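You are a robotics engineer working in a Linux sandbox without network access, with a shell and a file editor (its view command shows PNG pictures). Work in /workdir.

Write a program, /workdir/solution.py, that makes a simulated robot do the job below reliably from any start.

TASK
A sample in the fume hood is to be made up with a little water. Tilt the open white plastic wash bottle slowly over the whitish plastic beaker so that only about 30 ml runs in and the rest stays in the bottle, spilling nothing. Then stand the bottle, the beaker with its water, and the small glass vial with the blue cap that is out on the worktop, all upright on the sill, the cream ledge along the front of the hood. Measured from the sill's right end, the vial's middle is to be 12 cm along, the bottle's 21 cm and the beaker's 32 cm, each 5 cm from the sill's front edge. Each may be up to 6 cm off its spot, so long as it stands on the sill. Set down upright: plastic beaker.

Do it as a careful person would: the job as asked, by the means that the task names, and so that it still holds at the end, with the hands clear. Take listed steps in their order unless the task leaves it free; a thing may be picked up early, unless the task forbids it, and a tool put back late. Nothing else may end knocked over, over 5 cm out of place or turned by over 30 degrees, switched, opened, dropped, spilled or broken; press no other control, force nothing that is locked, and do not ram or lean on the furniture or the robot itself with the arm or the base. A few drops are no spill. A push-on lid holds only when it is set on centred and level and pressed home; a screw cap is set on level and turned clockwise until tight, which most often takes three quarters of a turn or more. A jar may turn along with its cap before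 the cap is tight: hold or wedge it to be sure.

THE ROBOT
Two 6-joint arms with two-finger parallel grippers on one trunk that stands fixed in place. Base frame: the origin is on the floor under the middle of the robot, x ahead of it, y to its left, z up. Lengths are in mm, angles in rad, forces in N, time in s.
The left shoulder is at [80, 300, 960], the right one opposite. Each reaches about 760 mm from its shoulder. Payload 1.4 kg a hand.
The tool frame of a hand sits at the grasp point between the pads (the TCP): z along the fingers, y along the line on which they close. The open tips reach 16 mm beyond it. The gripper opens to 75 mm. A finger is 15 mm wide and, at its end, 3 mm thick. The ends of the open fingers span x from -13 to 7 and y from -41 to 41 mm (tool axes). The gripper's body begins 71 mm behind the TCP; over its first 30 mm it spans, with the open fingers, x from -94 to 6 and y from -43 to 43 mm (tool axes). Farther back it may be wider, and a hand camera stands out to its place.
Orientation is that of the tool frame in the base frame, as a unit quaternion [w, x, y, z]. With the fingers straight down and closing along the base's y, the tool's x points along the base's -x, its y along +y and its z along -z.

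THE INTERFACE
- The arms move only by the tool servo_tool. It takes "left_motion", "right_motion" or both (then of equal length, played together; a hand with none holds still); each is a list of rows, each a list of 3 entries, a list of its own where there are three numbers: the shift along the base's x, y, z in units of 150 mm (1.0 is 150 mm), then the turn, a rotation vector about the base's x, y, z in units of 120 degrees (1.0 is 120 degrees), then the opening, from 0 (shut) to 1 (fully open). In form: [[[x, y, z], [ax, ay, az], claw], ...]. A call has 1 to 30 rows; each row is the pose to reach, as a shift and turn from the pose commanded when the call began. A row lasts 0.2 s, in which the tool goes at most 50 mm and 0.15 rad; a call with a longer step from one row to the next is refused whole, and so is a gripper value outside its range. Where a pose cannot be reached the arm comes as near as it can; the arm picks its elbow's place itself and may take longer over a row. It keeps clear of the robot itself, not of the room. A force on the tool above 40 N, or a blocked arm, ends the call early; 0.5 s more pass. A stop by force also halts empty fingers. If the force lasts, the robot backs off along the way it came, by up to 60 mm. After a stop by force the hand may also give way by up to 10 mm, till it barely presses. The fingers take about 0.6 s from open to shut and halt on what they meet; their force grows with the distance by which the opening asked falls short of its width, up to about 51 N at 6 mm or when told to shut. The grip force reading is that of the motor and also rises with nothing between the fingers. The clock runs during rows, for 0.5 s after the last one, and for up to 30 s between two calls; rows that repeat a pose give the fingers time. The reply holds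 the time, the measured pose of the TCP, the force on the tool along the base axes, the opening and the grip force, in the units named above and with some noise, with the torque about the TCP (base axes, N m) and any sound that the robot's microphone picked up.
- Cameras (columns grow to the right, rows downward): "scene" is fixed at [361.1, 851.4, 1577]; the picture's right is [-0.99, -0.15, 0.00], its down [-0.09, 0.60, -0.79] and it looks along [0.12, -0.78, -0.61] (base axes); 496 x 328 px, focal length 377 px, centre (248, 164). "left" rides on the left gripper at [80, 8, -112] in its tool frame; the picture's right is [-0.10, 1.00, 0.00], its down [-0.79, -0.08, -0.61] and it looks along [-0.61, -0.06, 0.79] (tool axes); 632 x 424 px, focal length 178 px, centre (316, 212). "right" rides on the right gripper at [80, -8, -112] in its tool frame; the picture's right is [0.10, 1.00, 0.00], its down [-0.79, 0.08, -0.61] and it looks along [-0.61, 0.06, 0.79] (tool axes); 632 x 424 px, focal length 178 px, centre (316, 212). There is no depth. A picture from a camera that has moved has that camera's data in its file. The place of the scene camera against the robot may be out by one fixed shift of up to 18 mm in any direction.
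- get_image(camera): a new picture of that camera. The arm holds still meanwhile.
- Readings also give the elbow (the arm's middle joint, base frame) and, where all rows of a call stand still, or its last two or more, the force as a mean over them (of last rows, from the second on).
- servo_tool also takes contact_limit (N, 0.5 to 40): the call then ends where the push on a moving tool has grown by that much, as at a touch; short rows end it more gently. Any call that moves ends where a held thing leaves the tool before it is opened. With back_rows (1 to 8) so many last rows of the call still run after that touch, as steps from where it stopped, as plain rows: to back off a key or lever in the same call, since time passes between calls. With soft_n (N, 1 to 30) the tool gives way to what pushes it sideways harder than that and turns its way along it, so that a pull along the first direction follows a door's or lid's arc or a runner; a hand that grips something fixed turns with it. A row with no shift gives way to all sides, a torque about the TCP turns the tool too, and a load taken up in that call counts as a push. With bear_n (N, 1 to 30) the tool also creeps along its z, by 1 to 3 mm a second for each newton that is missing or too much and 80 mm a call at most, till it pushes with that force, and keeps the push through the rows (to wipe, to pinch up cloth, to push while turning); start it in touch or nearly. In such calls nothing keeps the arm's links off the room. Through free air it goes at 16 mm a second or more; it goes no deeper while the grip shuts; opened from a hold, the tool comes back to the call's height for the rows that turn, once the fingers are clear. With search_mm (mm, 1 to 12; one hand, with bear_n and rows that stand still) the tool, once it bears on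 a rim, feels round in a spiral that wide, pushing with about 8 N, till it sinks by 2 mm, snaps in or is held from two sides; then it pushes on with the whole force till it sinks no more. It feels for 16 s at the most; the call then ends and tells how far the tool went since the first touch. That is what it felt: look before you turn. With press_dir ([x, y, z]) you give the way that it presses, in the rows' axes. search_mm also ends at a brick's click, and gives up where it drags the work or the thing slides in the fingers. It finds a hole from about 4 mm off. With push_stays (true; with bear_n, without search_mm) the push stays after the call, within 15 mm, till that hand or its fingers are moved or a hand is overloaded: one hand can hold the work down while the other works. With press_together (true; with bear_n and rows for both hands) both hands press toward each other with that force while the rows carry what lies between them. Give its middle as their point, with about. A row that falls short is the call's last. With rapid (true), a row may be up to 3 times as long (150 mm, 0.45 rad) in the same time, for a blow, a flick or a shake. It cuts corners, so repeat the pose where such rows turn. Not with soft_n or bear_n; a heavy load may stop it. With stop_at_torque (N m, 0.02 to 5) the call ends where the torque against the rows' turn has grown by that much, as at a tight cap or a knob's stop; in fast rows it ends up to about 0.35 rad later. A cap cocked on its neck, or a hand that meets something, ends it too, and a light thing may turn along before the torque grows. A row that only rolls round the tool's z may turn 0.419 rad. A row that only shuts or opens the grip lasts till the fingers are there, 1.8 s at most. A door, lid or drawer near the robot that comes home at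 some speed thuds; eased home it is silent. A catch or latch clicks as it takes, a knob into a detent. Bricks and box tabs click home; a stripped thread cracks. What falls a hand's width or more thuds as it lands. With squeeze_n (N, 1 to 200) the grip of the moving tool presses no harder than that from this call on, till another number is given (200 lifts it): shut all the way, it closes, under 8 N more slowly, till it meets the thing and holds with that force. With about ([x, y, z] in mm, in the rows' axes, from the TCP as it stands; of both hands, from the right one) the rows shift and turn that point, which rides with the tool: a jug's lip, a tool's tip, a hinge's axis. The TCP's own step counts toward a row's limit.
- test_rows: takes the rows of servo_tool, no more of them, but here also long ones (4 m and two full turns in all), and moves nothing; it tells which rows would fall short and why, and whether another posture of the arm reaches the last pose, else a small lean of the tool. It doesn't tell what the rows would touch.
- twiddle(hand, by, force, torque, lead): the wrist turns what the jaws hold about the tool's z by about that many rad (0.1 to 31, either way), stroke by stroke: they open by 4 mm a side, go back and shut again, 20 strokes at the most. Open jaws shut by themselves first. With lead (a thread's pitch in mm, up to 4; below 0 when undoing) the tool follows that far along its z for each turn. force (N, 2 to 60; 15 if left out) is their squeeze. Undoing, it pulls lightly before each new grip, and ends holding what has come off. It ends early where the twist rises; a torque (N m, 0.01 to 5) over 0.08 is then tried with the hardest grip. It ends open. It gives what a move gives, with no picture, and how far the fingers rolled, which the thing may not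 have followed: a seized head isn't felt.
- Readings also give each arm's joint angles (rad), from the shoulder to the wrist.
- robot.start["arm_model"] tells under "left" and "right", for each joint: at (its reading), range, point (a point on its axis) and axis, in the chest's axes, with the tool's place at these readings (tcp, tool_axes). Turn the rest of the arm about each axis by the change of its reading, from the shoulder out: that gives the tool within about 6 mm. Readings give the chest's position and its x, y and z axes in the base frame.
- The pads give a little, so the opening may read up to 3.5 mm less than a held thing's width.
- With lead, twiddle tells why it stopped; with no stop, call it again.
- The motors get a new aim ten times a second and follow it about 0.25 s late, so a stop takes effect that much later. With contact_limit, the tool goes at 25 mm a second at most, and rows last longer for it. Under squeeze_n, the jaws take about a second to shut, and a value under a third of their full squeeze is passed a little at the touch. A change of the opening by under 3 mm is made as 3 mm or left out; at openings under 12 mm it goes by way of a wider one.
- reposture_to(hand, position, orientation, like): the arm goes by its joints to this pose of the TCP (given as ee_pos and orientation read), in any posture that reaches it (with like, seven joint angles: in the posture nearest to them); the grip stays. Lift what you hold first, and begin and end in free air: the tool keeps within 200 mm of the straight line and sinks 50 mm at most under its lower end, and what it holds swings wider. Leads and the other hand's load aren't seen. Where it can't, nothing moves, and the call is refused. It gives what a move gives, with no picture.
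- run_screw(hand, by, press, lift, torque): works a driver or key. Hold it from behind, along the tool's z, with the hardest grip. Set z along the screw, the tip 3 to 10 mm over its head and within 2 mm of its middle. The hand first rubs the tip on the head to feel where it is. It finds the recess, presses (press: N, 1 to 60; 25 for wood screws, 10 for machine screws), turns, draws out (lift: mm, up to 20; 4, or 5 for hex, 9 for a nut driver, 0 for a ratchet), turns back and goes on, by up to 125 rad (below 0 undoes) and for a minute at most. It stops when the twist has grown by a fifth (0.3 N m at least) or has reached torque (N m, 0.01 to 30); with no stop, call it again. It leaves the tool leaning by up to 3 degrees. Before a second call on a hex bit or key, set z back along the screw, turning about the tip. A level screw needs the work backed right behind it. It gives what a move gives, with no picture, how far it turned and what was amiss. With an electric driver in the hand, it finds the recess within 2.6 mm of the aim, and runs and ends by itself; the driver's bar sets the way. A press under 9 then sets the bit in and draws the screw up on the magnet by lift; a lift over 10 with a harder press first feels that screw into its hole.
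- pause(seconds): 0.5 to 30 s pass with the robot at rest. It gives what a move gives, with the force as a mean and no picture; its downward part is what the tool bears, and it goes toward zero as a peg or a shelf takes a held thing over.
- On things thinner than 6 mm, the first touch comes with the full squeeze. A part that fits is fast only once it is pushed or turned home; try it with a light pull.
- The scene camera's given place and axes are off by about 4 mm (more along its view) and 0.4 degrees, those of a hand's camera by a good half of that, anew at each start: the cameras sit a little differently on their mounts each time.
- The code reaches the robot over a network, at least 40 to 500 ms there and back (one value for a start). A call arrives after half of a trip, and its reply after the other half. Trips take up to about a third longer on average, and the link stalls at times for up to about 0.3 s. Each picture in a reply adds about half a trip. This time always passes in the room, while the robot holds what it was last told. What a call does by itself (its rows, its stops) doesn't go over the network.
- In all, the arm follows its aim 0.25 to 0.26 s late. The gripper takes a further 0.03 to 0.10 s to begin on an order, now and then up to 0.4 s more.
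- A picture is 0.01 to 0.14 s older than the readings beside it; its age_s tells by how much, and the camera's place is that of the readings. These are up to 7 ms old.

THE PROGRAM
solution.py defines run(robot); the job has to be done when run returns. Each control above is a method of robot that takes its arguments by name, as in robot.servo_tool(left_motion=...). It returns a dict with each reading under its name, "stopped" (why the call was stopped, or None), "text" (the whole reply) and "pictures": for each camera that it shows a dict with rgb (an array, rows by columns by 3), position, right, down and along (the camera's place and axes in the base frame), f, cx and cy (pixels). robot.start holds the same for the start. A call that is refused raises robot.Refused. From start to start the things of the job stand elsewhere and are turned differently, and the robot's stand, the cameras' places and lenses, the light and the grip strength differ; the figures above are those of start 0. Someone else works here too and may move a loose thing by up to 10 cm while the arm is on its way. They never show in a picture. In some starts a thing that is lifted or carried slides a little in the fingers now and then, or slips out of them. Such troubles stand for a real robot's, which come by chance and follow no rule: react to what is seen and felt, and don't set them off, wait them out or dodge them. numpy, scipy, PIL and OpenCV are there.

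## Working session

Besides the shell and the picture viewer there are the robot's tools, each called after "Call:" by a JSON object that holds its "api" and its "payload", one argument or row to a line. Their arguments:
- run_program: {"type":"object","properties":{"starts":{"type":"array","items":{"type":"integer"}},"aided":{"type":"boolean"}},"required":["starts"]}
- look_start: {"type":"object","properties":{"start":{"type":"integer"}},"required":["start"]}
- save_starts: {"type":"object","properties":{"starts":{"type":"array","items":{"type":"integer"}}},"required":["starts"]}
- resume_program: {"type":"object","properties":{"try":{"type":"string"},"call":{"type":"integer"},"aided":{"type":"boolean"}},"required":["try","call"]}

Start 0 reads:
clock: 0.0
left_ee_pos: [395.2, 298.6, 888.3]
left_orientation: [-0.003, 0.003, 1.0, -0.003]
left_wrist_force: [-0.2, -0.4, 0.0]
left_ft_torque: [-0.02, 0.01, 0.01]
left_width: 75.0
left_finger_force: 0.0
left_joint angles: [0.003, 0.463, 0.0, 1.62, 1.065, 1.566, -0.005]
left_elbow: [198.0, 300.1, 1195.9]
right_ee_pos: [306.3, -298.1, 884.4]
right_orientation: [0.001, -0.004, 1.0, 0.003]
right_wrist_force: [-0.8, -0.8, 0.9]
right_ft_torque: [0.02, 0.05, -0.02]
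right_width: 75.0
right_finger_force: 0.1
right_joint angles: [0.003, 0.14, 0.0, 2.065, 0.935, 1.564, -0.003]
right_elbow: [116.9, -300.2, 1221.0]
chest position: [0.0, 0.0, 960.0]
chest axes: [[1.0, 0.0, 0.0], [0.0, 1.0, 0.0], [0.0, 0.0, 1.0]]
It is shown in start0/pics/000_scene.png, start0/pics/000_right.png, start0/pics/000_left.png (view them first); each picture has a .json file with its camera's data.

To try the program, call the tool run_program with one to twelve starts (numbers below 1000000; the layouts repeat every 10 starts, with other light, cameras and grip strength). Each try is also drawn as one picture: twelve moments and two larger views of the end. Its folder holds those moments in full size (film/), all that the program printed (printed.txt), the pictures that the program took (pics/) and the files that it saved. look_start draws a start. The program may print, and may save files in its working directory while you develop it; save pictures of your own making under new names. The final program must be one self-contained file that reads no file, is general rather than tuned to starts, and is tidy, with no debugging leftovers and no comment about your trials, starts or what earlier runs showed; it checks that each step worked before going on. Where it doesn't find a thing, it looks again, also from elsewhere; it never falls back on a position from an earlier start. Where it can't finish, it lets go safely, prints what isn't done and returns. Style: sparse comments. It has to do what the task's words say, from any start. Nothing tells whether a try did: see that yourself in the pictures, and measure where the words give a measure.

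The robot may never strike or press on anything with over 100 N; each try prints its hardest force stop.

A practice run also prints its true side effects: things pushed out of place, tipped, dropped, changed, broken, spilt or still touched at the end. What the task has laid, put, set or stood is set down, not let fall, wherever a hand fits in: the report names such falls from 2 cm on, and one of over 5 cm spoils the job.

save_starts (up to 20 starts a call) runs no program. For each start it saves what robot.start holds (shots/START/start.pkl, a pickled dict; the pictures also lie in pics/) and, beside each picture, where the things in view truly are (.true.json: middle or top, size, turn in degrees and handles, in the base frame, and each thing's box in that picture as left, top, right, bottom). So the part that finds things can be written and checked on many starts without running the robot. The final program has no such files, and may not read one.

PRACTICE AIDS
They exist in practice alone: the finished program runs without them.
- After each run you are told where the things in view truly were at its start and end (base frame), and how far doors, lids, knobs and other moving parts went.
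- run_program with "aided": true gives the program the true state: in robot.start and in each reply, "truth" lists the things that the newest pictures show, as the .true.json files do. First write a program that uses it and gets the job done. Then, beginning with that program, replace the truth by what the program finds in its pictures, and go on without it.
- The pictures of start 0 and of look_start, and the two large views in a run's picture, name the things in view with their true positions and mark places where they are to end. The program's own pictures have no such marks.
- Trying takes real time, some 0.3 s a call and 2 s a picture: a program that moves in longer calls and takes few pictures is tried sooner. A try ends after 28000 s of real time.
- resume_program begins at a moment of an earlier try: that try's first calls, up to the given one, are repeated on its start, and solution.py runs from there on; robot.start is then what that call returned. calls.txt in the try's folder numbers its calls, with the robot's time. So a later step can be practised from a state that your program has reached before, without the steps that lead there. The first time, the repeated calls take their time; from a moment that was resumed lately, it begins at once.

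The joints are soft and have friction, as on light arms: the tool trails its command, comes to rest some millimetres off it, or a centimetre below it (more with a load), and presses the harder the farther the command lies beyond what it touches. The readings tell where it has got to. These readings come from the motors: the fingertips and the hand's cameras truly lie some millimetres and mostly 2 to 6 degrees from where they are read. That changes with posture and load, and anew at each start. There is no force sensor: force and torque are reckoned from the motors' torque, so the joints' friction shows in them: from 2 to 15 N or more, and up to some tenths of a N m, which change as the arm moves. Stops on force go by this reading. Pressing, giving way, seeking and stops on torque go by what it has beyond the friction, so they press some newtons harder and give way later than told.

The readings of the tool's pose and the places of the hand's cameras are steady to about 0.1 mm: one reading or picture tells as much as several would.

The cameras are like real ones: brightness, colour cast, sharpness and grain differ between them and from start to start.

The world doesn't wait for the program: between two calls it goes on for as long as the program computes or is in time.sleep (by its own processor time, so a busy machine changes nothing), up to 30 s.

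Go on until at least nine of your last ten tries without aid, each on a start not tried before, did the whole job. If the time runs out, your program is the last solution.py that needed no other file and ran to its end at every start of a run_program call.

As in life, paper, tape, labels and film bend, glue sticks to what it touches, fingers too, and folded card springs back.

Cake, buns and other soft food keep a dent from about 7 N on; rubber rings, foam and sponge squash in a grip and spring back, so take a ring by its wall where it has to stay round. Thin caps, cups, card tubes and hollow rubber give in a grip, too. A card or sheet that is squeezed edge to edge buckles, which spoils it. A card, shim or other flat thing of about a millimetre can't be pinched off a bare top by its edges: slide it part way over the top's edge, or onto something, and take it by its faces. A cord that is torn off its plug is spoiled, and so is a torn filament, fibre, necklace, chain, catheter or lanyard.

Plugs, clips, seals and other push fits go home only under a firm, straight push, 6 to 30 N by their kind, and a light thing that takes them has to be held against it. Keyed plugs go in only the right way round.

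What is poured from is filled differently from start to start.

```bash
cd /workdir; ls -laR . | head -50; cat start0/pics/*.json; nproc; free -g; python3 -V; pip list 2>/dev/null
```

```text
.:
total 16
drwxr-xr-x  4 agent agent 4096 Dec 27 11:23 .
drwxr-xr-x 22 root  root  4096 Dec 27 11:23 ..
drwxr-xr-x  2 agent agent 4096 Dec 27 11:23 pics
drwxr-xr-x  3 agent agent 4096 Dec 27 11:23 start0

./pics:
total 8
drwxr-xr-x 2 agent agent 4096 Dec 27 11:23 .
drwxr-xr-x 4 agent agent 4096 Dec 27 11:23 ..

./start0:
total 12
drwxr-xr-x 3 agent agent 4096 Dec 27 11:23 .
drwxr-xr-x 4 agent agent 4096 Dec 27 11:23 ..
drwxr-xr-x 2 agent agent 4096 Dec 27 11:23 pics

./start0/pics:
total 964
drwxr-xr-x 2 agent agent   4096 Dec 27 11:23 .
drwxr-xr-x 3 agent agent   4096 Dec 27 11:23 ..
-rw-r--r-- 1 agent agent    195 Jan  1  1970 000_left.json
-rw-r--r-- 1 agent agent 309390 Jan  1  1970 000_left.png
-rw-r--r-- 1 agent agent    195 Jan  1  1970 000_right.json
-rw-r--r-- 1 agent agent 360036 Jan  1  1970 000_right.png
-rw-r--r-- 1 agent agent    197 Jan  1  1970 000_scene.json
-rw-r--r-- 1 agent agent 290887 Jan  1  1970 000_scene.png
{"position": [316.5, 308.0, 1001.4], "right": [0.1039, 0.9945, -0.0061], "down": [0.79, -0.0789, 0.6081], "along": [0.6042, -0.068, -0.7939], "f": 178.3, "cx": 316.0, "cy": 212.0, "age_s": 0.041}{"position": [226.3, -307.4, 996.5], "right": [-0.1057, 0.9944, 0.0062], "down": [0.7853, 0.0796, 0.614], "along": [0.6101, 0.0698, -0.7893], "f": 178.3, "cx": 316.0, "cy": 212.0, "age_s": 0.023}{"position": [361.1, 851.4, 1577.0], "right": [-0.9893, -0.1459, 0.0], "down": [-0.0892, 0.6047, -0.7914], "along": [0.1154, -0.7829, -0.6113], "f": 376.7, "cx": 248.0, "cy": 164.0, "age_s": 0.045}2
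               total        used        free      shared  buff/cache   available
Mem:               3           0           3           0           0           3
Swap:              0           0           0
Python 3.13.15
```

View /workdir/start0/pics/000_scene.png

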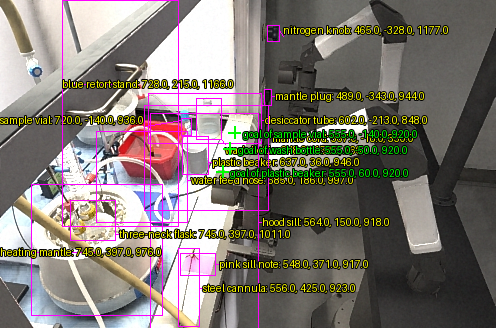

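View /workdir/start0/pics/000_right.png

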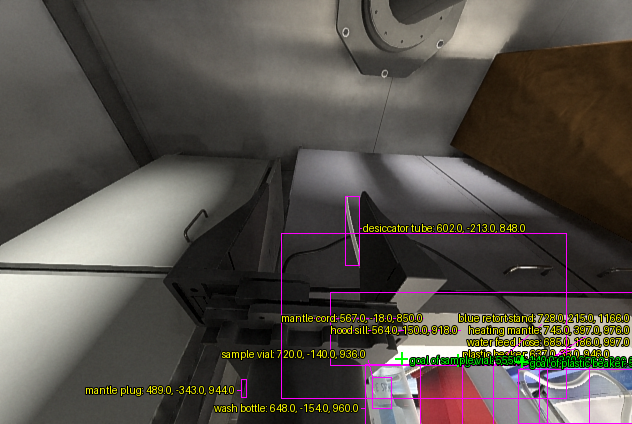

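View /workdir/start0/pics/000_left.png

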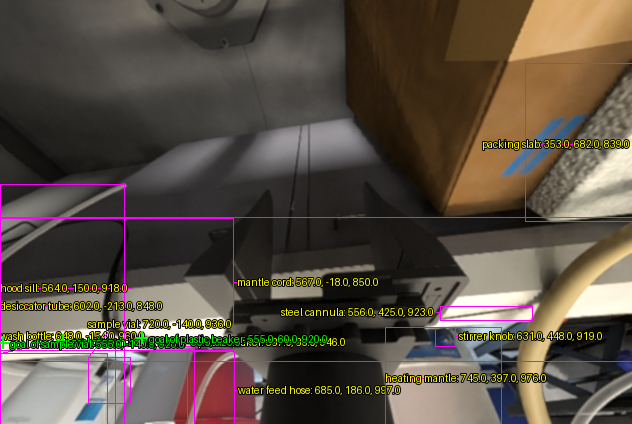

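Call:
{"api": "save_starts", "payload": {
  "starts": [0,1,2,3,4,5,6,7,8,9,10,11,12,13,14,15,16,17,18,19]
}}

```text
shots/0: start.pkl, pics/000_scene.true.json, pics/000_right.true.json, pics/000_left.true.json
shots/1: start.pkl, pics/000_scene.true.json, pics/000_right.true.json, pics/000_left.true.json
shots/2: start.pkl, pics/000_scene.true.json, pics/000_right.true.json, pics/000_left.true.json
shots/3: start.pkl, pics/000_scene.true.json, pics/000_right.true.json, pics/000_left.true.json
shots/4: start.pkl, pics/000_scene.true.json, pics/000_right.true.json, pics/000_left.true.json
shots/5: start.pkl, pics/000_scene.true.json, pics/000_right.true.json, pics/000_left.true.json
shots/6: start.pkl, pics/000_scene.true.json, pics/000_right.true.json, pics/000_left.true.json
shots/7: start.pkl, pics/000_scene.true.json, pics/000_right.true.json, pics/000_left.true.json
shots/8: start.pkl, pics/000_scene.true.json, pics/000_right.true.json, pics/000_left.true.json
shots/9: start.pkl, pics/000_scene.true.json, pics/000_right.true.json, pics/000_left.true.json
shots/10: start.pkl, pics/000_scene.true.json, pics/000_right.true.json, pics/000_left.true.json
shots/11: start.pkl, pics/000_scene.true.json, pics/000_right.true.json, pics/000_left.true.json
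shots/12: start.pkl, pics/000_scene.true.json, pics/000_right.true.json, pics/000_left.true.json
shots/13: start.pkl, pics/000_scene.true.json, pics/000_right.true.json, pics/000_left.true.json
shots/14: start.pkl, pics/000_scene.true.json, pics/000_right.true.json, pics/000_left.true.json
shots/15: start.pkl, pics/000_scene.true.json, pics/000_right.true.json, pics/000_left.true.json
shots/16: start.pkl, pics/000_scene.true.json, pics/000_right.true.json, pics/000_left.true.json
shots/17: start.pkl, pics/000_scene.true.json, pics/000_right.true.json, pics/000_left.true.json
shots/18: start.pkl, pics/000_scene.true.json, pics/000_right.true.json, pics/000_left.true.json
shots/19: start.pkl, pics/000_scene.true.json, pics/000_right.true.json, pics/000_left.true.json
```

```bash
cd /workdir; ls shots/0/pics; cat shots/0/pics/000_scene.true.json; python3 -c "
import pickle
d=pickle.load(open('shots/0/start.pkl','rb'))
for k,v in d.items():
    if k=='pictures':
        for c,p in v.items(): print(c,{a:(b if a!='rgb' else b.shape) for a,b in p.items()})
    else: print(k,v)
"; python3 -c "import cv2,scipy,numpy,PIL;print(cv2.__version__,scipy.__version__,numpy.__version__,PIL.__version__)"; python3 -c "import torch"; python3 -c "import sklearn"; python3 -c "import matplotlib"; which gcc g++ cc clang
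```

```text
000_left.json
000_left.png
000_left.true.json
000_right.json
000_right.png
000_right.true.json
000_scene.json
000_scene.png
000_scene.true.json
{"time_s": 0.0, "things": [{"name": "wash bottle", "centre": [648.0, -154.0, 960.0], "size": [74.0, 74.0, 126.0], "yaw": -90.0, "tilt": 0, "foot_top_z": [896.0, 1023.0], "box": [196, 101, 221, 139]}, {"name": "plastic beaker", "centre": [637.0, 36.0, 946.0], "size": [68.0, 65.0, 94.0], "yaw": -90.0, "tilt": 7, "foot_top_z": [895.0, 998.0], "box": [182, 136, 208, 174]}, {"name": "hood sill", "top": [564.0, 150.0, 918.0], "size": [600.0, 60.0], "yaw": -90.0, "box": [150, 113, 258, 328]}, {"name": "sample vial", "centre": [720.0, -140.0, 936.0], "size": [27.0, 27.0, 80.0], "yaw": -90.0, "tilt": 0, "foot_top_z": [896.0, 976.0], "box": [181, 118, 191, 135]}, {"name": "pink sill note", "centre": [548.0, 371.0, 917.0], "size": [47.0, 64.0, 3.0], "yaw": -90.0, "tilt": 0, "foot_top_z": [915.0, 919.0], "box": [180, 253, 215, 275]}, {"name": "steel cannula", "centre": [556.0, 425.0, 923.0], "size": [173.0, 32.0, 10.0], "yaw": -83.0, "tilt": 13, "foot_top_z": [914.0, 932.0], "box": [178, 248, 199, 326]}, {"name": "mantle plug", "centre": [489.0, -343.0, 944.0], "size": [42.0, 58.0, 40.0], "yaw": -90.0, "tilt": 90, "foot_top_z": [915.0, 973.0], "box": [264, 89, 271, 105]}, {"name": "stirrer knob", "centre": [631.0, 448.0, 919.0], "handles": [[630.0, 448.0, 919.0]], "moves": "turns", "axis": [0.91, -0.41, 0.0], "pivot": [637.0, 445.0, 919.0], "now": 120.0, "shut_open": [0.0, 240.0]}, {"name": "desiccator tube", "centre": [602.0, -213.0, 848.0], "corners": [[869.0, -222.0, 984.0], [490.0, -200.0, 588.0], [480.0, -211.0, 751.0], [861.0, -229.0, 985.0]], "top_z": 985.0, "box": [148, 93, 261, 143]}, {"name": "water feed hose", "centre":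 [685.0, 186.0, 997.0], "corners": [[752.0, 69.0, 1014.0], [744.0, 333.0, 1118.0], [635.0, 268.0, 938.0], [651.0, 95.0, 967.0]], "top_z": 1118.0, "box": [96, 131, 187, 222]}, {"name": "nitrogen knob", "centre": [465.0, -328.0, 1177.0], "handles": [[460.0, -328.0, 1177.0]], "moves": "turns", "axis": [-1.0, 0.0, 0.0], "pivot": [500.0, -328.0, 1177.0], "now": 0.0, "shut_open": [0.0, 180.0], "box": [267, 25, 279, 41]}, {"name": "blue retort stand", "centre": [728.0, 215.0, 1166.0], "size": [118.0, 157.0, 538.0], "yaw": -90.0, "tilt": 0, "foot_top_z": [896.0, 1435.0], "box": [62, 0, 178, 226]}, {"name": "mantle cord", "centre": [567.0, -18.0, 850.0], "corners": [[830.0, 293.0, 925.0], [821.0, 299.0, 926.0], [479.0, -344.0, 904.0], [479.0, -344.0, 904.0]], "top_z": 934.0, "box": [144, 105, 268, 210]}, {"name": "heating mantle", "centre": [745.0, 397.0, 976.0], "size": [234.0, 234.0, 159.0], "yaw": -90.0, "tilt": 0, "foot_top_z": [896.0, 1055.0], "box": [31, 184, 162, 315]}, {"name": "three-neck flask", "centre": [745.0, 397.0, 1011.0], "size": [102.0, 102.0, 121.0], "yaw": -90.0, "tilt": 0, "foot_top_z": [950.0, 1072.0], "box": [70, 200, 115, 240]}, {"name": "packing slab", "centre": [353.0, 682.0, 839.0], "size": [262.0, 270.0, 37.0], "yaw": -90.0, "tilt": 0, "foot_top_z": [820.0, 857.0]}]}stopped None
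text clock: 0.0
left_ee_pos: [395.2, 298.6, 888.3]
left_orientation: [-0.003, 0.003, 1.0, -0.003]
left_wrist_force: [-0.2, -0.4, 0.0]
left_ft_torque: [-0.02, 0.01, 0.01]
left_width: 75.0
left_finger_force: 0.0
left_joint angles: [0.003, 0.463, 0.0, 1.62, 1.065, 1.566, -0.005]
left_elbow: [198.0, 300.1, 1195.9]
right_ee_pos: [306.3, -298.1, 884.4]
right_orientation: [0.001, -0.004, 1.0, 0.003]
right_wrist_force: [-0.8, -0.8, 0.9]
right_ft_torque: [0.02, 0.05, -0.02]
right_width: 75.0
right_finger_force: 0.1
right_joint angles: [0.003, 0.14, 0.0, 2.065, 0.935, 1.564, -0.003]
right_elbow: [116.9, -300.2, 1221.0]
chest position: [0.0, 0.0, 960.0]
chest axes: [[1.0, 0.0, 0.0], [0.0, 1.0, 0.0], [0.0, 0.0, 1.0]]
clock 0.0
left_ee_pos [395.2, 298.6, 888.3]
left_orientation [-0.003, 0.003, 1.0, -0.003]
left_wrist_force [-0.2, -0.4, 0.0]
left_ft_torque [-0.02, 0.01, 0.01]
left_width 75.0
left_finger_force 0.0
left_joint angles [0.003, 0.463, 0.0, 1.62, 1.065, 1.566, -0.005]
left_elbow [198.0, 300.1, 1195.9]
right_ee_pos [306.3, -298.1, 884.4]
right_orientation [0.001, -0.004, 1.0, 0.003]
right_wrist_force [-0.8, -0.8, 0.9]
right_ft_torque [0.02, 0.05, -0.02]
right_width 75.0
right_finger_force 0.1
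right_joint angles [0.003, 0.14, 0.0, 2.065, 0.935, 1.564, -0.003]
right_elbow [116.9, -300.2, 1221.0]
chest position [0.0, 0.0, 960.0]
chest axes [[1.0, 0.0, 0.0], [0.0, 1.0, 0.0], [0.0, 0.0, 1.0]]
scene {'position': array([ 361.1,  851.4, 1577. ]), 'right': array([-0.9893, -0.1459,  0.    ]), 'down': array([-0.0892,  0.6047, -0.7914]), 'along': array([ 0.1154, -0.7829, -0.6113]), 'f': 376.7, 'cx': 248.0, 'cy': 164.0, 'age_s': 0.045, 'rgb': (328, 496, 3)}
right {'position': array([ 226.3, -307.4,  996.5]), 'right': array([-0.1057,  0.9944,  0.0062]), 'down': array([0.7853, 0.0796, 0.614 ]), 'along': array([ 0.6101,  0.0698, -0.7893]), 'f': 178.3, 'cx': 316.0, 'cy': 212.0, 'age_s': 0.023, 'rgb': (424, 632, 3)}
left {'position': array([ 316.5,  308. , 1001.4]), 'right': array([ 0.1039,  0.9945, -0.0061]), 'down': array([ 0.79  , -0.0789,  0.6081]), 'along': array([ 0.6042, -0.068 , -0.7939]), 'f': 178.3, 'cx': 316.0, 'cy': 212.0, 'age_s': 0.041, 'rgb': (424, 632, 3)}
arm_model {'left': {'at': [0.00262, 0.46251, 0.0, 1.62036, 1.06395, 1.56608, -0.00436], 'range': [[-2.58309, 3.01942], [-1.53589, 2.05949], [0.0, 0.0], [0.03491, 3.05433], [-1.53589, 1.53589], [0.03491, 3.10669], [-2.05949, 2.05949]], 'point': [[60.0, 300.0, -40.9], [80.0, 299.9, 0.0], [80.0, 299.9, 0.0], [197.8, 299.6, 236.3], [440.8, 299.0, 168.5], [479.9, 298.9, 94.3], [440.2, 298.8, 59.2]], 'axis': [[0.0, 0.0, -1.0], [0.0026, 1.0, 0.0], [0.0, 0.0, 0.0], [0.0026, 1.0, 0.0], [0.0026, 1.0, 0.0], [1.0, -0.0026, -0.0053], [0.0053, 0.0047, 1.0]], 'slides': [False, False, False, False, False, False, False], 'tcp': [395.5, 298.5, -71.6], 'tool_axes': [[-1.0, 0.007, 0.0053], [0.007, 1.0, -0.0047], [-0.0053, -0.0047, -1.0]]}, 'right': {'at': [0.00384, 0.13928, 0.0, 2.0649, 0.93497, 1.56364, -0.00419], 'range': [[-2.58309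, 3.01942], [-1.53589, 2.05949], [0.0, 0.0], [0.03491, 3.05433], [-1.53589, 1.53589], [0.03491, 3.10669], [-2.05949, 2.05949]], 'point': [[60.0, -300.0, -40.9], [80.0, -299.9, 0.0], [80.0, -299.9, 0.0], [116.7, -299.8, 261.4], [349.6, -298.9, 164.8], [389.3, -298.7, 90.9], [349.9, -298.6, 55.5]], 'axis': [[0.0, 0.0, 1.0], [-0.0039, 1.0, 0.0], [0.0, 0.0, 0.0], [-0.0039, 1.0, 0.0], [-0.0039, 1.0, 0.0], [-1.0, -0.0039, -0.0023], [0.0023, 0.0071, -1.0]], 'slides': [False, False, False, False, False, False, False], 'tcp': [306.2, -298.0, -75.6], 'tool_axes': [[-1.0, -0.0081, -0.0023], [-0.0081, 0.9999, 0.0071], [0.0023, 0.0071, -1.0]]}}
4.12.0 1.16.1 2.3.5 12.3.0Traceback (most recent call last):
  File "<string>", line 1, in <module>
    import torch
ModuleNotFoundError: No module named 'torch'
Traceback (most recent call last):
  File "<string>", line 1, in <module>
    import sklearn
ModuleNotFoundError: No module named 'sklearn'
Traceback (most recent call last):
  File "<string>", line 1, in <module>
    import matplotlib
ModuleNotFoundError: No module named 'matplotlib'
which: no gcc in (/usr/local/sbin:/usr/local/bin:/usr/sbin:/usr/bin:/sbin:/bin)
which: no g++ in (/usr/local/sbin:/usr/local/bin:/usr/sbin:/usr/bin:/sbin:/bin)
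which: no cc in (/usr/local/sbin:/usr/local/bin:/usr/sbin:/usr/bin:/sbin:/bin)
which: no clang in (/usr/local/sbin:/usr/local/bin:/usr/sbin:/usr/bin:/sbin:/bin)
```

```bash
cd /workdir; mkdir -p dev v; python3 -c "
import json,pickle,cv2,numpy as np
for s in range(20):
    th={}
    for c in ['scene','left','right']:
        for t in json.load(open(f'shots/{s}/pics/000_{c}.true.json'))['things']: th[t['name']]=t
    d=pickle.load(open(f'shots/{s}/start.pkl','rb'))
    print(s,d['pictures']['scene']['position'],d['pictures']['scene']['f'],d['pictures']['left']['f'],d['left_ee_pos'],d['right_ee_pos'])
    for n in ['wash bottle','plastic beaker','sample vial','hood sill']:
        t=th.get(n)
        print('   ',n,t and {k:v for k,v in t.items() if k!='name'})
ims=[cv2.imread(f'shots/{s}/pics/000_scene.png') for s in range(10)]
cv2.imwrite('v/a.png',np.vstack([np.hstack(ims[i:i+3]) for i in (0,3,6)]))
cv2.imwrite('v/b.png',cv2.resize(ims[0],None,fx=3,fy=3,interpolation=cv2.INTER_CUBIC))
"
```

```text
0 [ 361.1  851.4 1577. ] 376.7 178.3 [395.2, 298.6, 888.3] [306.3, -298.1, 884.4]
    wash bottle {'centre': [648.0, -154.0, 960.0], 'size': [74.0, 74.0, 126.0], 'yaw': -90.0, 'tilt': 0, 'foot_top_z': [896.0, 1023.0], 'box': [365, 364, 420, 424]}
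    plastic beaker {'centre': [637.0, 36.0, 946.0], 'size': [68.0, 65.0, 94.0], 'yaw': -90.0, 'tilt': 7, 'foot_top_z': [895.0, 998.0], 'box': [462, 364, 547, 424]}
    sample vial {'centre': [720.0, -140.0, 936.0], 'size': [27.0, 27.0, 80.0], 'yaw': -90.0, 'tilt': 0, 'foot_top_z': [896.0, 976.0], 'box': [372, 377, 391, 408]}
    hood sill {'top': [564.0, 150.0, 918.0], 'size': [600.0, 60.0], 'yaw': -90.0, 'box': [330, 292, 632, 365]}
1 [  12.5 -412.9 1704.7] 450.6 178.3 [397.4, 300.9, 885.7] [306.3, -301.7, 884.6]
    wash bottle {'centre': [652.0, -135.0, 960.0], 'size': [74.0, 74.0, 126.0], 'yaw': 86.0, 'tilt': 0, 'foot_top_z': [896.0, 1023.0], 'box': [358, 362, 406, 424]}
    plastic beaker {'centre': [637.0, 36.0, 946.0], 'size': [68.0, 65.0, 94.0], 'yaw': -90.0, 'tilt': 7, 'foot_top_z': [895.0, 998.0], 'box': [437, 365, 509, 424]}
    sample vial {'centre': [720.0, -140.0, 936.0], 'size': [27.0, 27.0, 80.0], 'yaw': -90.0, 'tilt': 0, 'foot_top_z': [896.0, 976.0], 'box': [358, 376, 369, 404]}
    hood sill {'top': [564.0, 150.0, 918.0], 'size': [600.0, 60.0], 'yaw': -90.0, 'box': [321, 291, 632, 375]}
2 [ 764.7  641.7 1767.1] 399.3 178.3 [305.9, 298.4, 1033.2] [237.7, -461.2, 1034.2]
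    wash bottle {'centre': [548.0, -104.0, 960.0], 'size': [74.0, 74.0, 126.0], 'yaw': -90.0, 'tilt': 0, 'foot_top_z': [896.0, 1023.0], 'box': [460, 273, 491, 314]}
    plastic beaker {'centre': [537.0, 86.0, 946.0], 'size': [68.0, 65.0, 94.0], 'yaw': -90.0, 'tilt': 7, 'foot_top_z': [895.0, 998.0], 'box': [507, 275, 582, 323]}
    sample vial {'centre': [620.0, -90.0, 936.0], 'size': [27.0, 27.0, 80.0], 'yaw': -90.0, 'tilt': 0, 'foot_top_z': [896.0, 976.0]}
    hood sill {'top': [464.0, 200.0, 918.0], 'size': [600.0, 60.0], 'yaw': -90.0, 'box': [422, 220, 632, 278]}
3 [-230.3  716.5 1968.5] 450.6 178.3 [305.8, 302.5, 1032.3] [234.5, -460.6, 1034.0]
    wash bottle {'centre': [548.0, -154.0, 960.0], 'size': [74.0, 74.0, 126.0], 'yaw': -90.0, 'tilt': 0, 'foot_top_z': [896.0, 1023.0], 'box': [444, 270, 471, 318]}
    plastic beaker {'centre': [537.0, 36.0, 946.0], 'size': [68.0, 65.0, 94.0], 'yaw': -90.0, 'tilt': 7, 'foot_top_z': [895.0, 998.0], 'box': [493, 272, 563, 320]}
    sample vial {'centre': [620.0, -140.0, 936.0], 'size': [27.0, 27.0, 80.0], 'yaw': -90.0, 'tilt': 0, 'foot_top_z': [896.0, 976.0]}
    hood sill {'top': [464.0, 150.0, 918.0], 'size': [600.0, 60.0], 'yaw': -90.0, 'box': [407, 216, 632, 277]}
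4 [ 100.7  523.9 1790.4] 385.2 178.3 [398.9, 302.9, 885.9] [300.2, -245.4, 884.4]
    wash bottle {'centre': [598.0, -154.0, 960.0], 'size': [74.0, 74.0, 126.0], 'yaw': -90.0, 'tilt': 0, 'foot_top_z': [896.0, 1023.0], 'box': [365, 368, 379, 424]}
    plastic beaker {'centre': [587.0, 36.0, 946.0], 'size': [68.0, 65.0, 94.0], 'yaw': -90.0, 'tilt': 7, 'foot_top_z': [895.0, 998.0], 'box': [432, 364, 509, 424]}
    sample vial {'centre': [670.0, -140.0, 936.0], 'size': [27.0, 27.0, 80.0], 'yaw': -90.0, 'tilt': 0, 'foot_top_z': [896.0, 976.0]}
    hood sill {'top': [514.0, 150.0, 918.0], 'size': [600.0, 60.0], 'yaw': -90.0, 'box': [312, 276, 632, 378]}
5 [ 738.5  662.6 1760.3] 388.3 178.3 [306.6, 302.8, 1033.2] [237.0, -463.1, 1034.4]
    wash bottle {'centre': [548.0, -104.0, 960.0], 'size': [74.0, 74.0, 126.0], 'yaw': -90.0, 'tilt': 0, 'foot_top_z': [896.0, 1023.0], 'box': [457, 275, 485, 315]}
    plastic beaker {'centre': [537.0, 86.0, 946.0], 'size': [68.0, 65.0, 94.0], 'yaw': -90.0, 'tilt': 7, 'foot_top_z': [895.0, 998.0], 'box': [502, 278, 572, 326]}
    sample vial {'centre': [620.0, -90.0, 936.0], 'size': [27.0, 27.0, 80.0], 'yaw': -90.0, 'tilt': 0, 'foot_top_z': [896.0, 976.0]}
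    hood sill {'top': [464.0, 200.0, 918.0], 'size': [600.0, 60.0], 'yaw': -90.0, 'box': [421, 221, 632, 284]}
6 [-148.  -523.3 1661.9] 450.6 178.3 [302.6, 300.9, 1033.9] [237.0, -462.2, 1034.4]
    wash bottle {'centre': [548.0, -154.0, 960.0], 'size': [74.0, 74.0, 126.0], 'yaw': -90.0, 'tilt': 0, 'foot_top_z': [896.0, 1023.0], 'box': [429, 279, 459, 329]}
    plastic beaker {'centre': [537.0, 36.0, 946.0], 'size': [68.0, 65.0, 94.0], 'yaw': -90.0, 'tilt': 7, 'foot_top_z': [895.0, 998.0], 'box': [481, 283, 547, 332]}
    sample vial {'centre': [620.0, -140.0, 936.0], 'size': [27.0, 27.0, 80.0], 'yaw': -90.0, 'tilt': 0, 'foot_top_z': [896.0, 976.0]}
    hood sill {'top': [464.0, 150.0, 918.0], 'size': [600.0, 60.0], 'yaw': -90.0, 'box': [399, 224, 632, 295]}
7 [  48.3  678.2 1626.7] 371.2 178.3 [393.4, 302.1, 889.2] [299.7, -244.2, 884.7]
    wash bottle {'centre': [598.0, -154.0, 960.0], 'size': [74.0, 74.0, 126.0], 'yaw': -90.0, 'tilt': 0, 'foot_top_z': [896.0, 1023.0], 'box': [374, 379, 389, 424]}
    plastic beaker {'centre': [587.0, 36.0, 946.0], 'size': [68.0, 65.0, 94.0], 'yaw': -90.0, 'tilt': 7, 'foot_top_z': [895.0, 998.0], 'box': [439, 362, 524, 424]}
    sample vial {'centre': [670.0, -140.0, 936.0], 'size': [27.0, 27.0, 80.0], 'yaw': -90.0, 'tilt': 0, 'foot_top_z': [896.0, 976.0]}
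    hood sill {'top': [514.0, 150.0, 918.0], 'size': [600.0, 60.0], 'yaw': -90.0, 'box': [317, 281, 632, 363]}
8 [  28.7  468.5 1830.8] 390.0 178.3 [305.4, 300.4, 1033.3] [238.1, -461.1, 1034.2]
    wash bottle {'centre': [548.0, -154.0, 960.0], 'size': [74.0, 74.0, 126.0], 'yaw': -90.0, 'tilt': 0, 'foot_top_z': [896.0, 1023.0], 'box': [430, 289, 454, 329]}
    plastic beaker {'centre': [537.0, 36.0, 946.0], 'size': [68.0, 65.0, 94.0], 'yaw': -90.0, 'tilt': 7, 'foot_top_z': [895.0, 998.0], 'box': [474, 285, 538, 333]}
    sample vial {'centre': [620.0, -140.0, 936.0], 'size': [27.0, 27.0, 80.0], 'yaw': -90.0, 'tilt': 0, 'foot_top_z': [896.0, 976.0]}
    hood sill {'top': [464.0, 150.0, 918.0], 'size': [600.0, 60.0], 'yaw': -90.0, 'box': [395, 226, 632, 296]}
9 [   7.2  683.5 1583.6] 378.9 178.3 [394.0, 299.9, 889.9] [299.3, -244.1, 884.2]
    wash bottle {'centre': [598.0, -154.0, 960.0], 'size': [74.0, 74.0, 126.0], 'yaw': -90.0, 'tilt': 0, 'foot_top_z': [896.0, 1023.0], 'box': [362, 360, 409, 424]}
    plastic beaker {'centre': [587.0, 36.0, 946.0], 'size': [68.0, 65.0, 94.0], 'yaw': -90.0, 'tilt': 7, 'foot_top_z': [895.0, 998.0], 'box': [464, 361, 560, 424]}
    sample vial {'centre': [670.0, -140.0, 936.0], 'size': [27.0, 27.0, 80.0], 'yaw': -90.0, 'tilt': 0, 'foot_top_z': [896.0, 976.0], 'box': [364, 376, 385, 413]}
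    hood sill {'top': [514.0, 150.0, 918.0], 'size': [600.0, 60.0], 'yaw': -90.0, 'box': [310, 279, 632, 364]}
10 [ 363.9  857.8 1566.5] 378.4 178.3 [394.6, 300.2, 888.7] [306.5, -300.0, 884.7]
    wash bottle {'centre': [648.0, -154.0, 960.0], 'size': [74.0, 74.0, 126.0], 'yaw': -90.0, 'tilt': 0, 'foot_top_z': [896.0, 1023.0], 'box': [368, 361, 426, 424]}
    plastic beaker {'centre': [637.0, 36.0, 946.0], 'size': [68.0, 65.0, 94.0], 'yaw': -90.0, 'tilt': 7, 'foot_top_z': [895.0, 998.0], 'box': [465, 361, 555, 424]}
    sample vial {'centre': [720.0, -140.0, 936.0], 'size': [27.0, 27.0, 80.0], 'yaw': -90.0, 'tilt': 0, 'foot_top_z': [896.0, 976.0], 'box': [377, 375, 396, 404]}
    hood sill {'top': [564.0, 150.0, 918.0], 'size': [600.0, 60.0], 'yaw': -90.0, 'box': [334, 291, 632, 361]}
11 [  60.6 -431.4 1727.8] 450.6 178.3 [397.4, 298.5, 885.1] [306.4, -301.8, 884.3]
    wash bottle {'centre': [652.0, -135.0, 960.0], 'size': [74.0, 74.0, 126.0], 'yaw': 86.0, 'tilt': 0, 'foot_top_z': [896.0, 1023.0], 'box': [365, 362, 409, 424]}
    plastic beaker {'centre': [637.0, 36.0, 946.0], 'size': [68.0, 65.0, 94.0], 'yaw': -90.0, 'tilt': 7, 'foot_top_z': [895.0, 998.0], 'box': [440, 365, 513, 424]}
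    sample vial {'centre': [720.0, -140.0, 936.0], 'size': [27.0, 27.0, 80.0], 'yaw': -90.0, 'tilt': 0, 'foot_top_z': [896.0, 976.0], 'box': [365, 379, 371, 403]}
    hood sill {'top': [564.0, 150.0, 918.0], 'size': [600.0, 60.0], 'yaw': -90.0, 'box': [323, 290, 632, 374]}
12 [ 644.7  663.  1799.3] 366.1 178.3 [305.8, 298.6, 1033.2] [236.6, -462.8, 1034.4]
    wash bottle {'centre': [548.0, -104.0, 960.0], 'size': [74.0, 74.0, 126.0], 'yaw': -90.0, 'tilt': 0, 'foot_top_z': [896.0, 1023.0], 'box': [465, 277, 496, 318]}
    plastic beaker {'centre': [537.0, 86.0, 946.0], 'size': [68.0, 65.0, 94.0], 'yaw': -90.0, 'tilt': 7, 'foot_top_z': [895.0, 998.0], 'box': [513, 280, 590, 330]}
    sample vial {'centre': [620.0, -90.0, 936.0], 'size': [27.0, 27.0, 80.0], 'yaw': -90.0, 'tilt': 0, 'foot_top_z': [896.0, 976.0]}
    hood sill {'top': [464.0, 200.0, 918.0], 'size': [600.0, 60.0], 'yaw': -90.0, 'box': [427, 223, 632, 285]}
13 [  71.8  518.  1819.9] 383.4 178.3 [306.0, 298.0, 1032.4] [235.0, -460.9, 1034.3]
    wash bottle {'centre': [548.0, -154.0, 960.0], 'size': [74.0, 74.0, 126.0], 'yaw': -90.0, 'tilt': 0, 'foot_top_z': [896.0, 1023.0], 'box': [437, 270, 470, 330]}
    plastic beaker {'centre': [537.0, 36.0, 946.0], 'size': [68.0, 65.0, 94.0], 'yaw': -90.0, 'tilt': 7, 'foot_top_z': [895.0, 998.0], 'box': [492, 272, 562, 320]}
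    sample vial {'centre': [620.0, -140.0, 936.0], 'size': [27.0, 27.0, 80.0], 'yaw': -90.0, 'tilt': 0, 'foot_top_z': [896.0, 976.0]}
    hood sill {'top': [464.0, 150.0, 918.0], 'size': [600.0, 60.0], 'yaw': -90.0, 'box': [406, 217, 632, 277]}
14 [  -7.2  925.8 1890.7] 450.6 178.3 [398.1, 301.3, 885.0] [300.2, -245.2, 884.5]
    wash bottle {'centre': [598.0, -154.0, 960.0], 'size': [74.0, 74.0, 126.0], 'yaw': -90.0, 'tilt': 0, 'foot_top_z': [896.0, 1023.0], 'box': [366, 371, 377, 424]}
    plastic beaker {'centre': [587.0, 36.0, 946.0], 'size': [68.0, 65.0, 94.0], 'yaw': -90.0, 'tilt': 7, 'foot_top_z': [895.0, 998.0], 'box': [431, 366, 505, 424]}
    sample vial {'centre': [670.0, -140.0, 936.0], 'size': [27.0, 27.0, 80.0], 'yaw': -90.0, 'tilt': 0, 'foot_top_z': [896.0, 976.0]}
    hood sill {'top': [514.0, 150.0, 918.0], 'size': [600.0, 60.0], 'yaw': -90.0, 'box': [315, 278, 632, 381]}
15 [ 912.9  574.5 1730.6] 432.4 178.3 [306.5, 302.7, 1032.7] [237.9, -461.6, 1034.0]
    wash bottle {'centre': [548.0, -104.0, 960.0], 'size': [74.0, 74.0, 126.0], 'yaw': -90.0, 'tilt': 0, 'foot_top_z': [896.0, 1023.0], 'box': [463, 275, 490, 313]}
    plastic beaker {'centre': [537.0, 86.0, 946.0], 'size': [68.0, 65.0, 94.0], 'yaw': -90.0, 'tilt': 7, 'foot_top_z': [895.0, 998.0], 'box': [507, 277, 580, 325]}
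    sample vial {'centre': [620.0, -90.0, 936.0], 'size': [27.0, 27.0, 80.0], 'yaw': -90.0, 'tilt': 0, 'foot_top_z': [896.0, 976.0]}
    hood sill {'top': [464.0, 200.0, 918.0], 'size': [600.0, 60.0], 'yaw': -90.0, 'box': [424, 220, 632, 281]}
16 [ -26.5  563.9 1718.7] 379.2 178.3 [302.7, 302.2, 1033.7] [236.9, -462.2, 1034.7]
    wash bottle {'centre': [548.0, -154.0, 960.0], 'size': [74.0, 74.0, 126.0], 'yaw': -90.0, 'tilt': 0, 'foot_top_z': [896.0, 1023.0], 'box': [429, 281, 459, 342]}
    plastic beaker {'centre': [537.0, 36.0, 946.0], 'size': [68.0, 65.0, 94.0], 'yaw': -90.0, 'tilt': 7, 'foot_top_z': [895.0, 998.0], 'box': [480, 285, 547, 334]}
    sample vial {'centre': [620.0, -140.0, 936.0], 'size': [27.0, 27.0, 80.0], 'yaw': -90.0, 'tilt': 0, 'foot_top_z': [896.0, 976.0]}
    hood sill {'top': [464.0, 150.0, 918.0], 'size': [600.0, 60.0], 'yaw': -90.0, 'box': [398, 226, 632, 297]}
17 [ 133.8  691.7 1671.8] 372.6 178.3 [393.6, 298.7, 891.4] [300.7, -246.0, 884.6]
    wash bottle {'centre': [598.0, -154.0, 960.0], 'size': [74.0, 74.0, 126.0], 'yaw': -90.0, 'tilt': 0, 'foot_top_z': [896.0, 1023.0], 'box': [363, 374, 386, 424]}
    plastic beaker {'centre': [587.0, 36.0, 946.0], 'size': [68.0, 65.0, 94.0], 'yaw': -90.0, 'tilt': 7, 'foot_top_z': [895.0, 998.0], 'box': [437, 363, 521, 424]}
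    sample vial {'centre': [670.0, -140.0, 936.0], 'size': [27.0, 27.0, 80.0], 'yaw': -90.0, 'tilt': 0, 'foot_top_z': [896.0, 976.0]}
    hood sill {'top': [514.0, 150.0, 918.0], 'size': [600.0, 60.0], 'yaw': -90.0, 'box': [305, 280, 632, 363]}
18 [-177.  -493.1 1655.4] 450.6 178.3 [305.6, 300.0, 1033.0] [237.4, -461.7, 1034.1]
    wash bottle {'centre': [548.0, -154.0, 960.0], 'size': [74.0, 74.0, 126.0], 'yaw': -90.0, 'tilt': 0, 'foot_top_z': [896.0, 1023.0], 'box': [428, 288, 452, 331]}
    plastic beaker {'centre': [537.0, 36.0, 946.0], 'size': [68.0, 65.0, 94.0], 'yaw': -90.0, 'tilt': 7, 'foot_top_z': [895.0, 998.0], 'box': [473, 286, 536, 333]}
    sample vial {'centre': [620.0, -140.0, 936.0], 'size': [27.0, 27.0, 80.0], 'yaw': -90.0, 'tilt': 0, 'foot_top_z': [896.0, 976.0]}
    hood sill {'top': [464.0, 150.0, 918.0], 'size': [600.0, 60.0], 'yaw': -90.0, 'box': [394, 227, 632, 298]}
19 [  71.6  669.6 1653.5] 367.8 178.3 [394.4, 299.0, 890.8] [300.3, -244.9, 884.6]
    wash bottle {'centre': [598.0, -154.0, 960.0], 'size': [74.0, 74.0, 126.0], 'yaw': -90.0, 'tilt': 0, 'foot_top_z': [896.0, 1023.0], 'box': [364, 363, 410, 424]}
    plastic beaker {'centre': [587.0, 36.0, 946.0], 'size': [68.0, 65.0, 94.0], 'yaw': -90.0, 'tilt': 7, 'foot_top_z': [895.0, 998.0], 'box': [468, 366, 561, 424]}
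    sample vial {'centre': [670.0, -140.0, 936.0], 'size': [27.0, 27.0, 80.0], 'yaw': -90.0, 'tilt': 0, 'foot_top_z': [896.0, 976.0], 'box': [366, 376, 386, 416]}
    hood sill {'top': [514.0, 150.0, 918.0], 'size': [600.0, 60.0], 'yaw': -90.0, 'box': [306, 279, 632, 371]}
```

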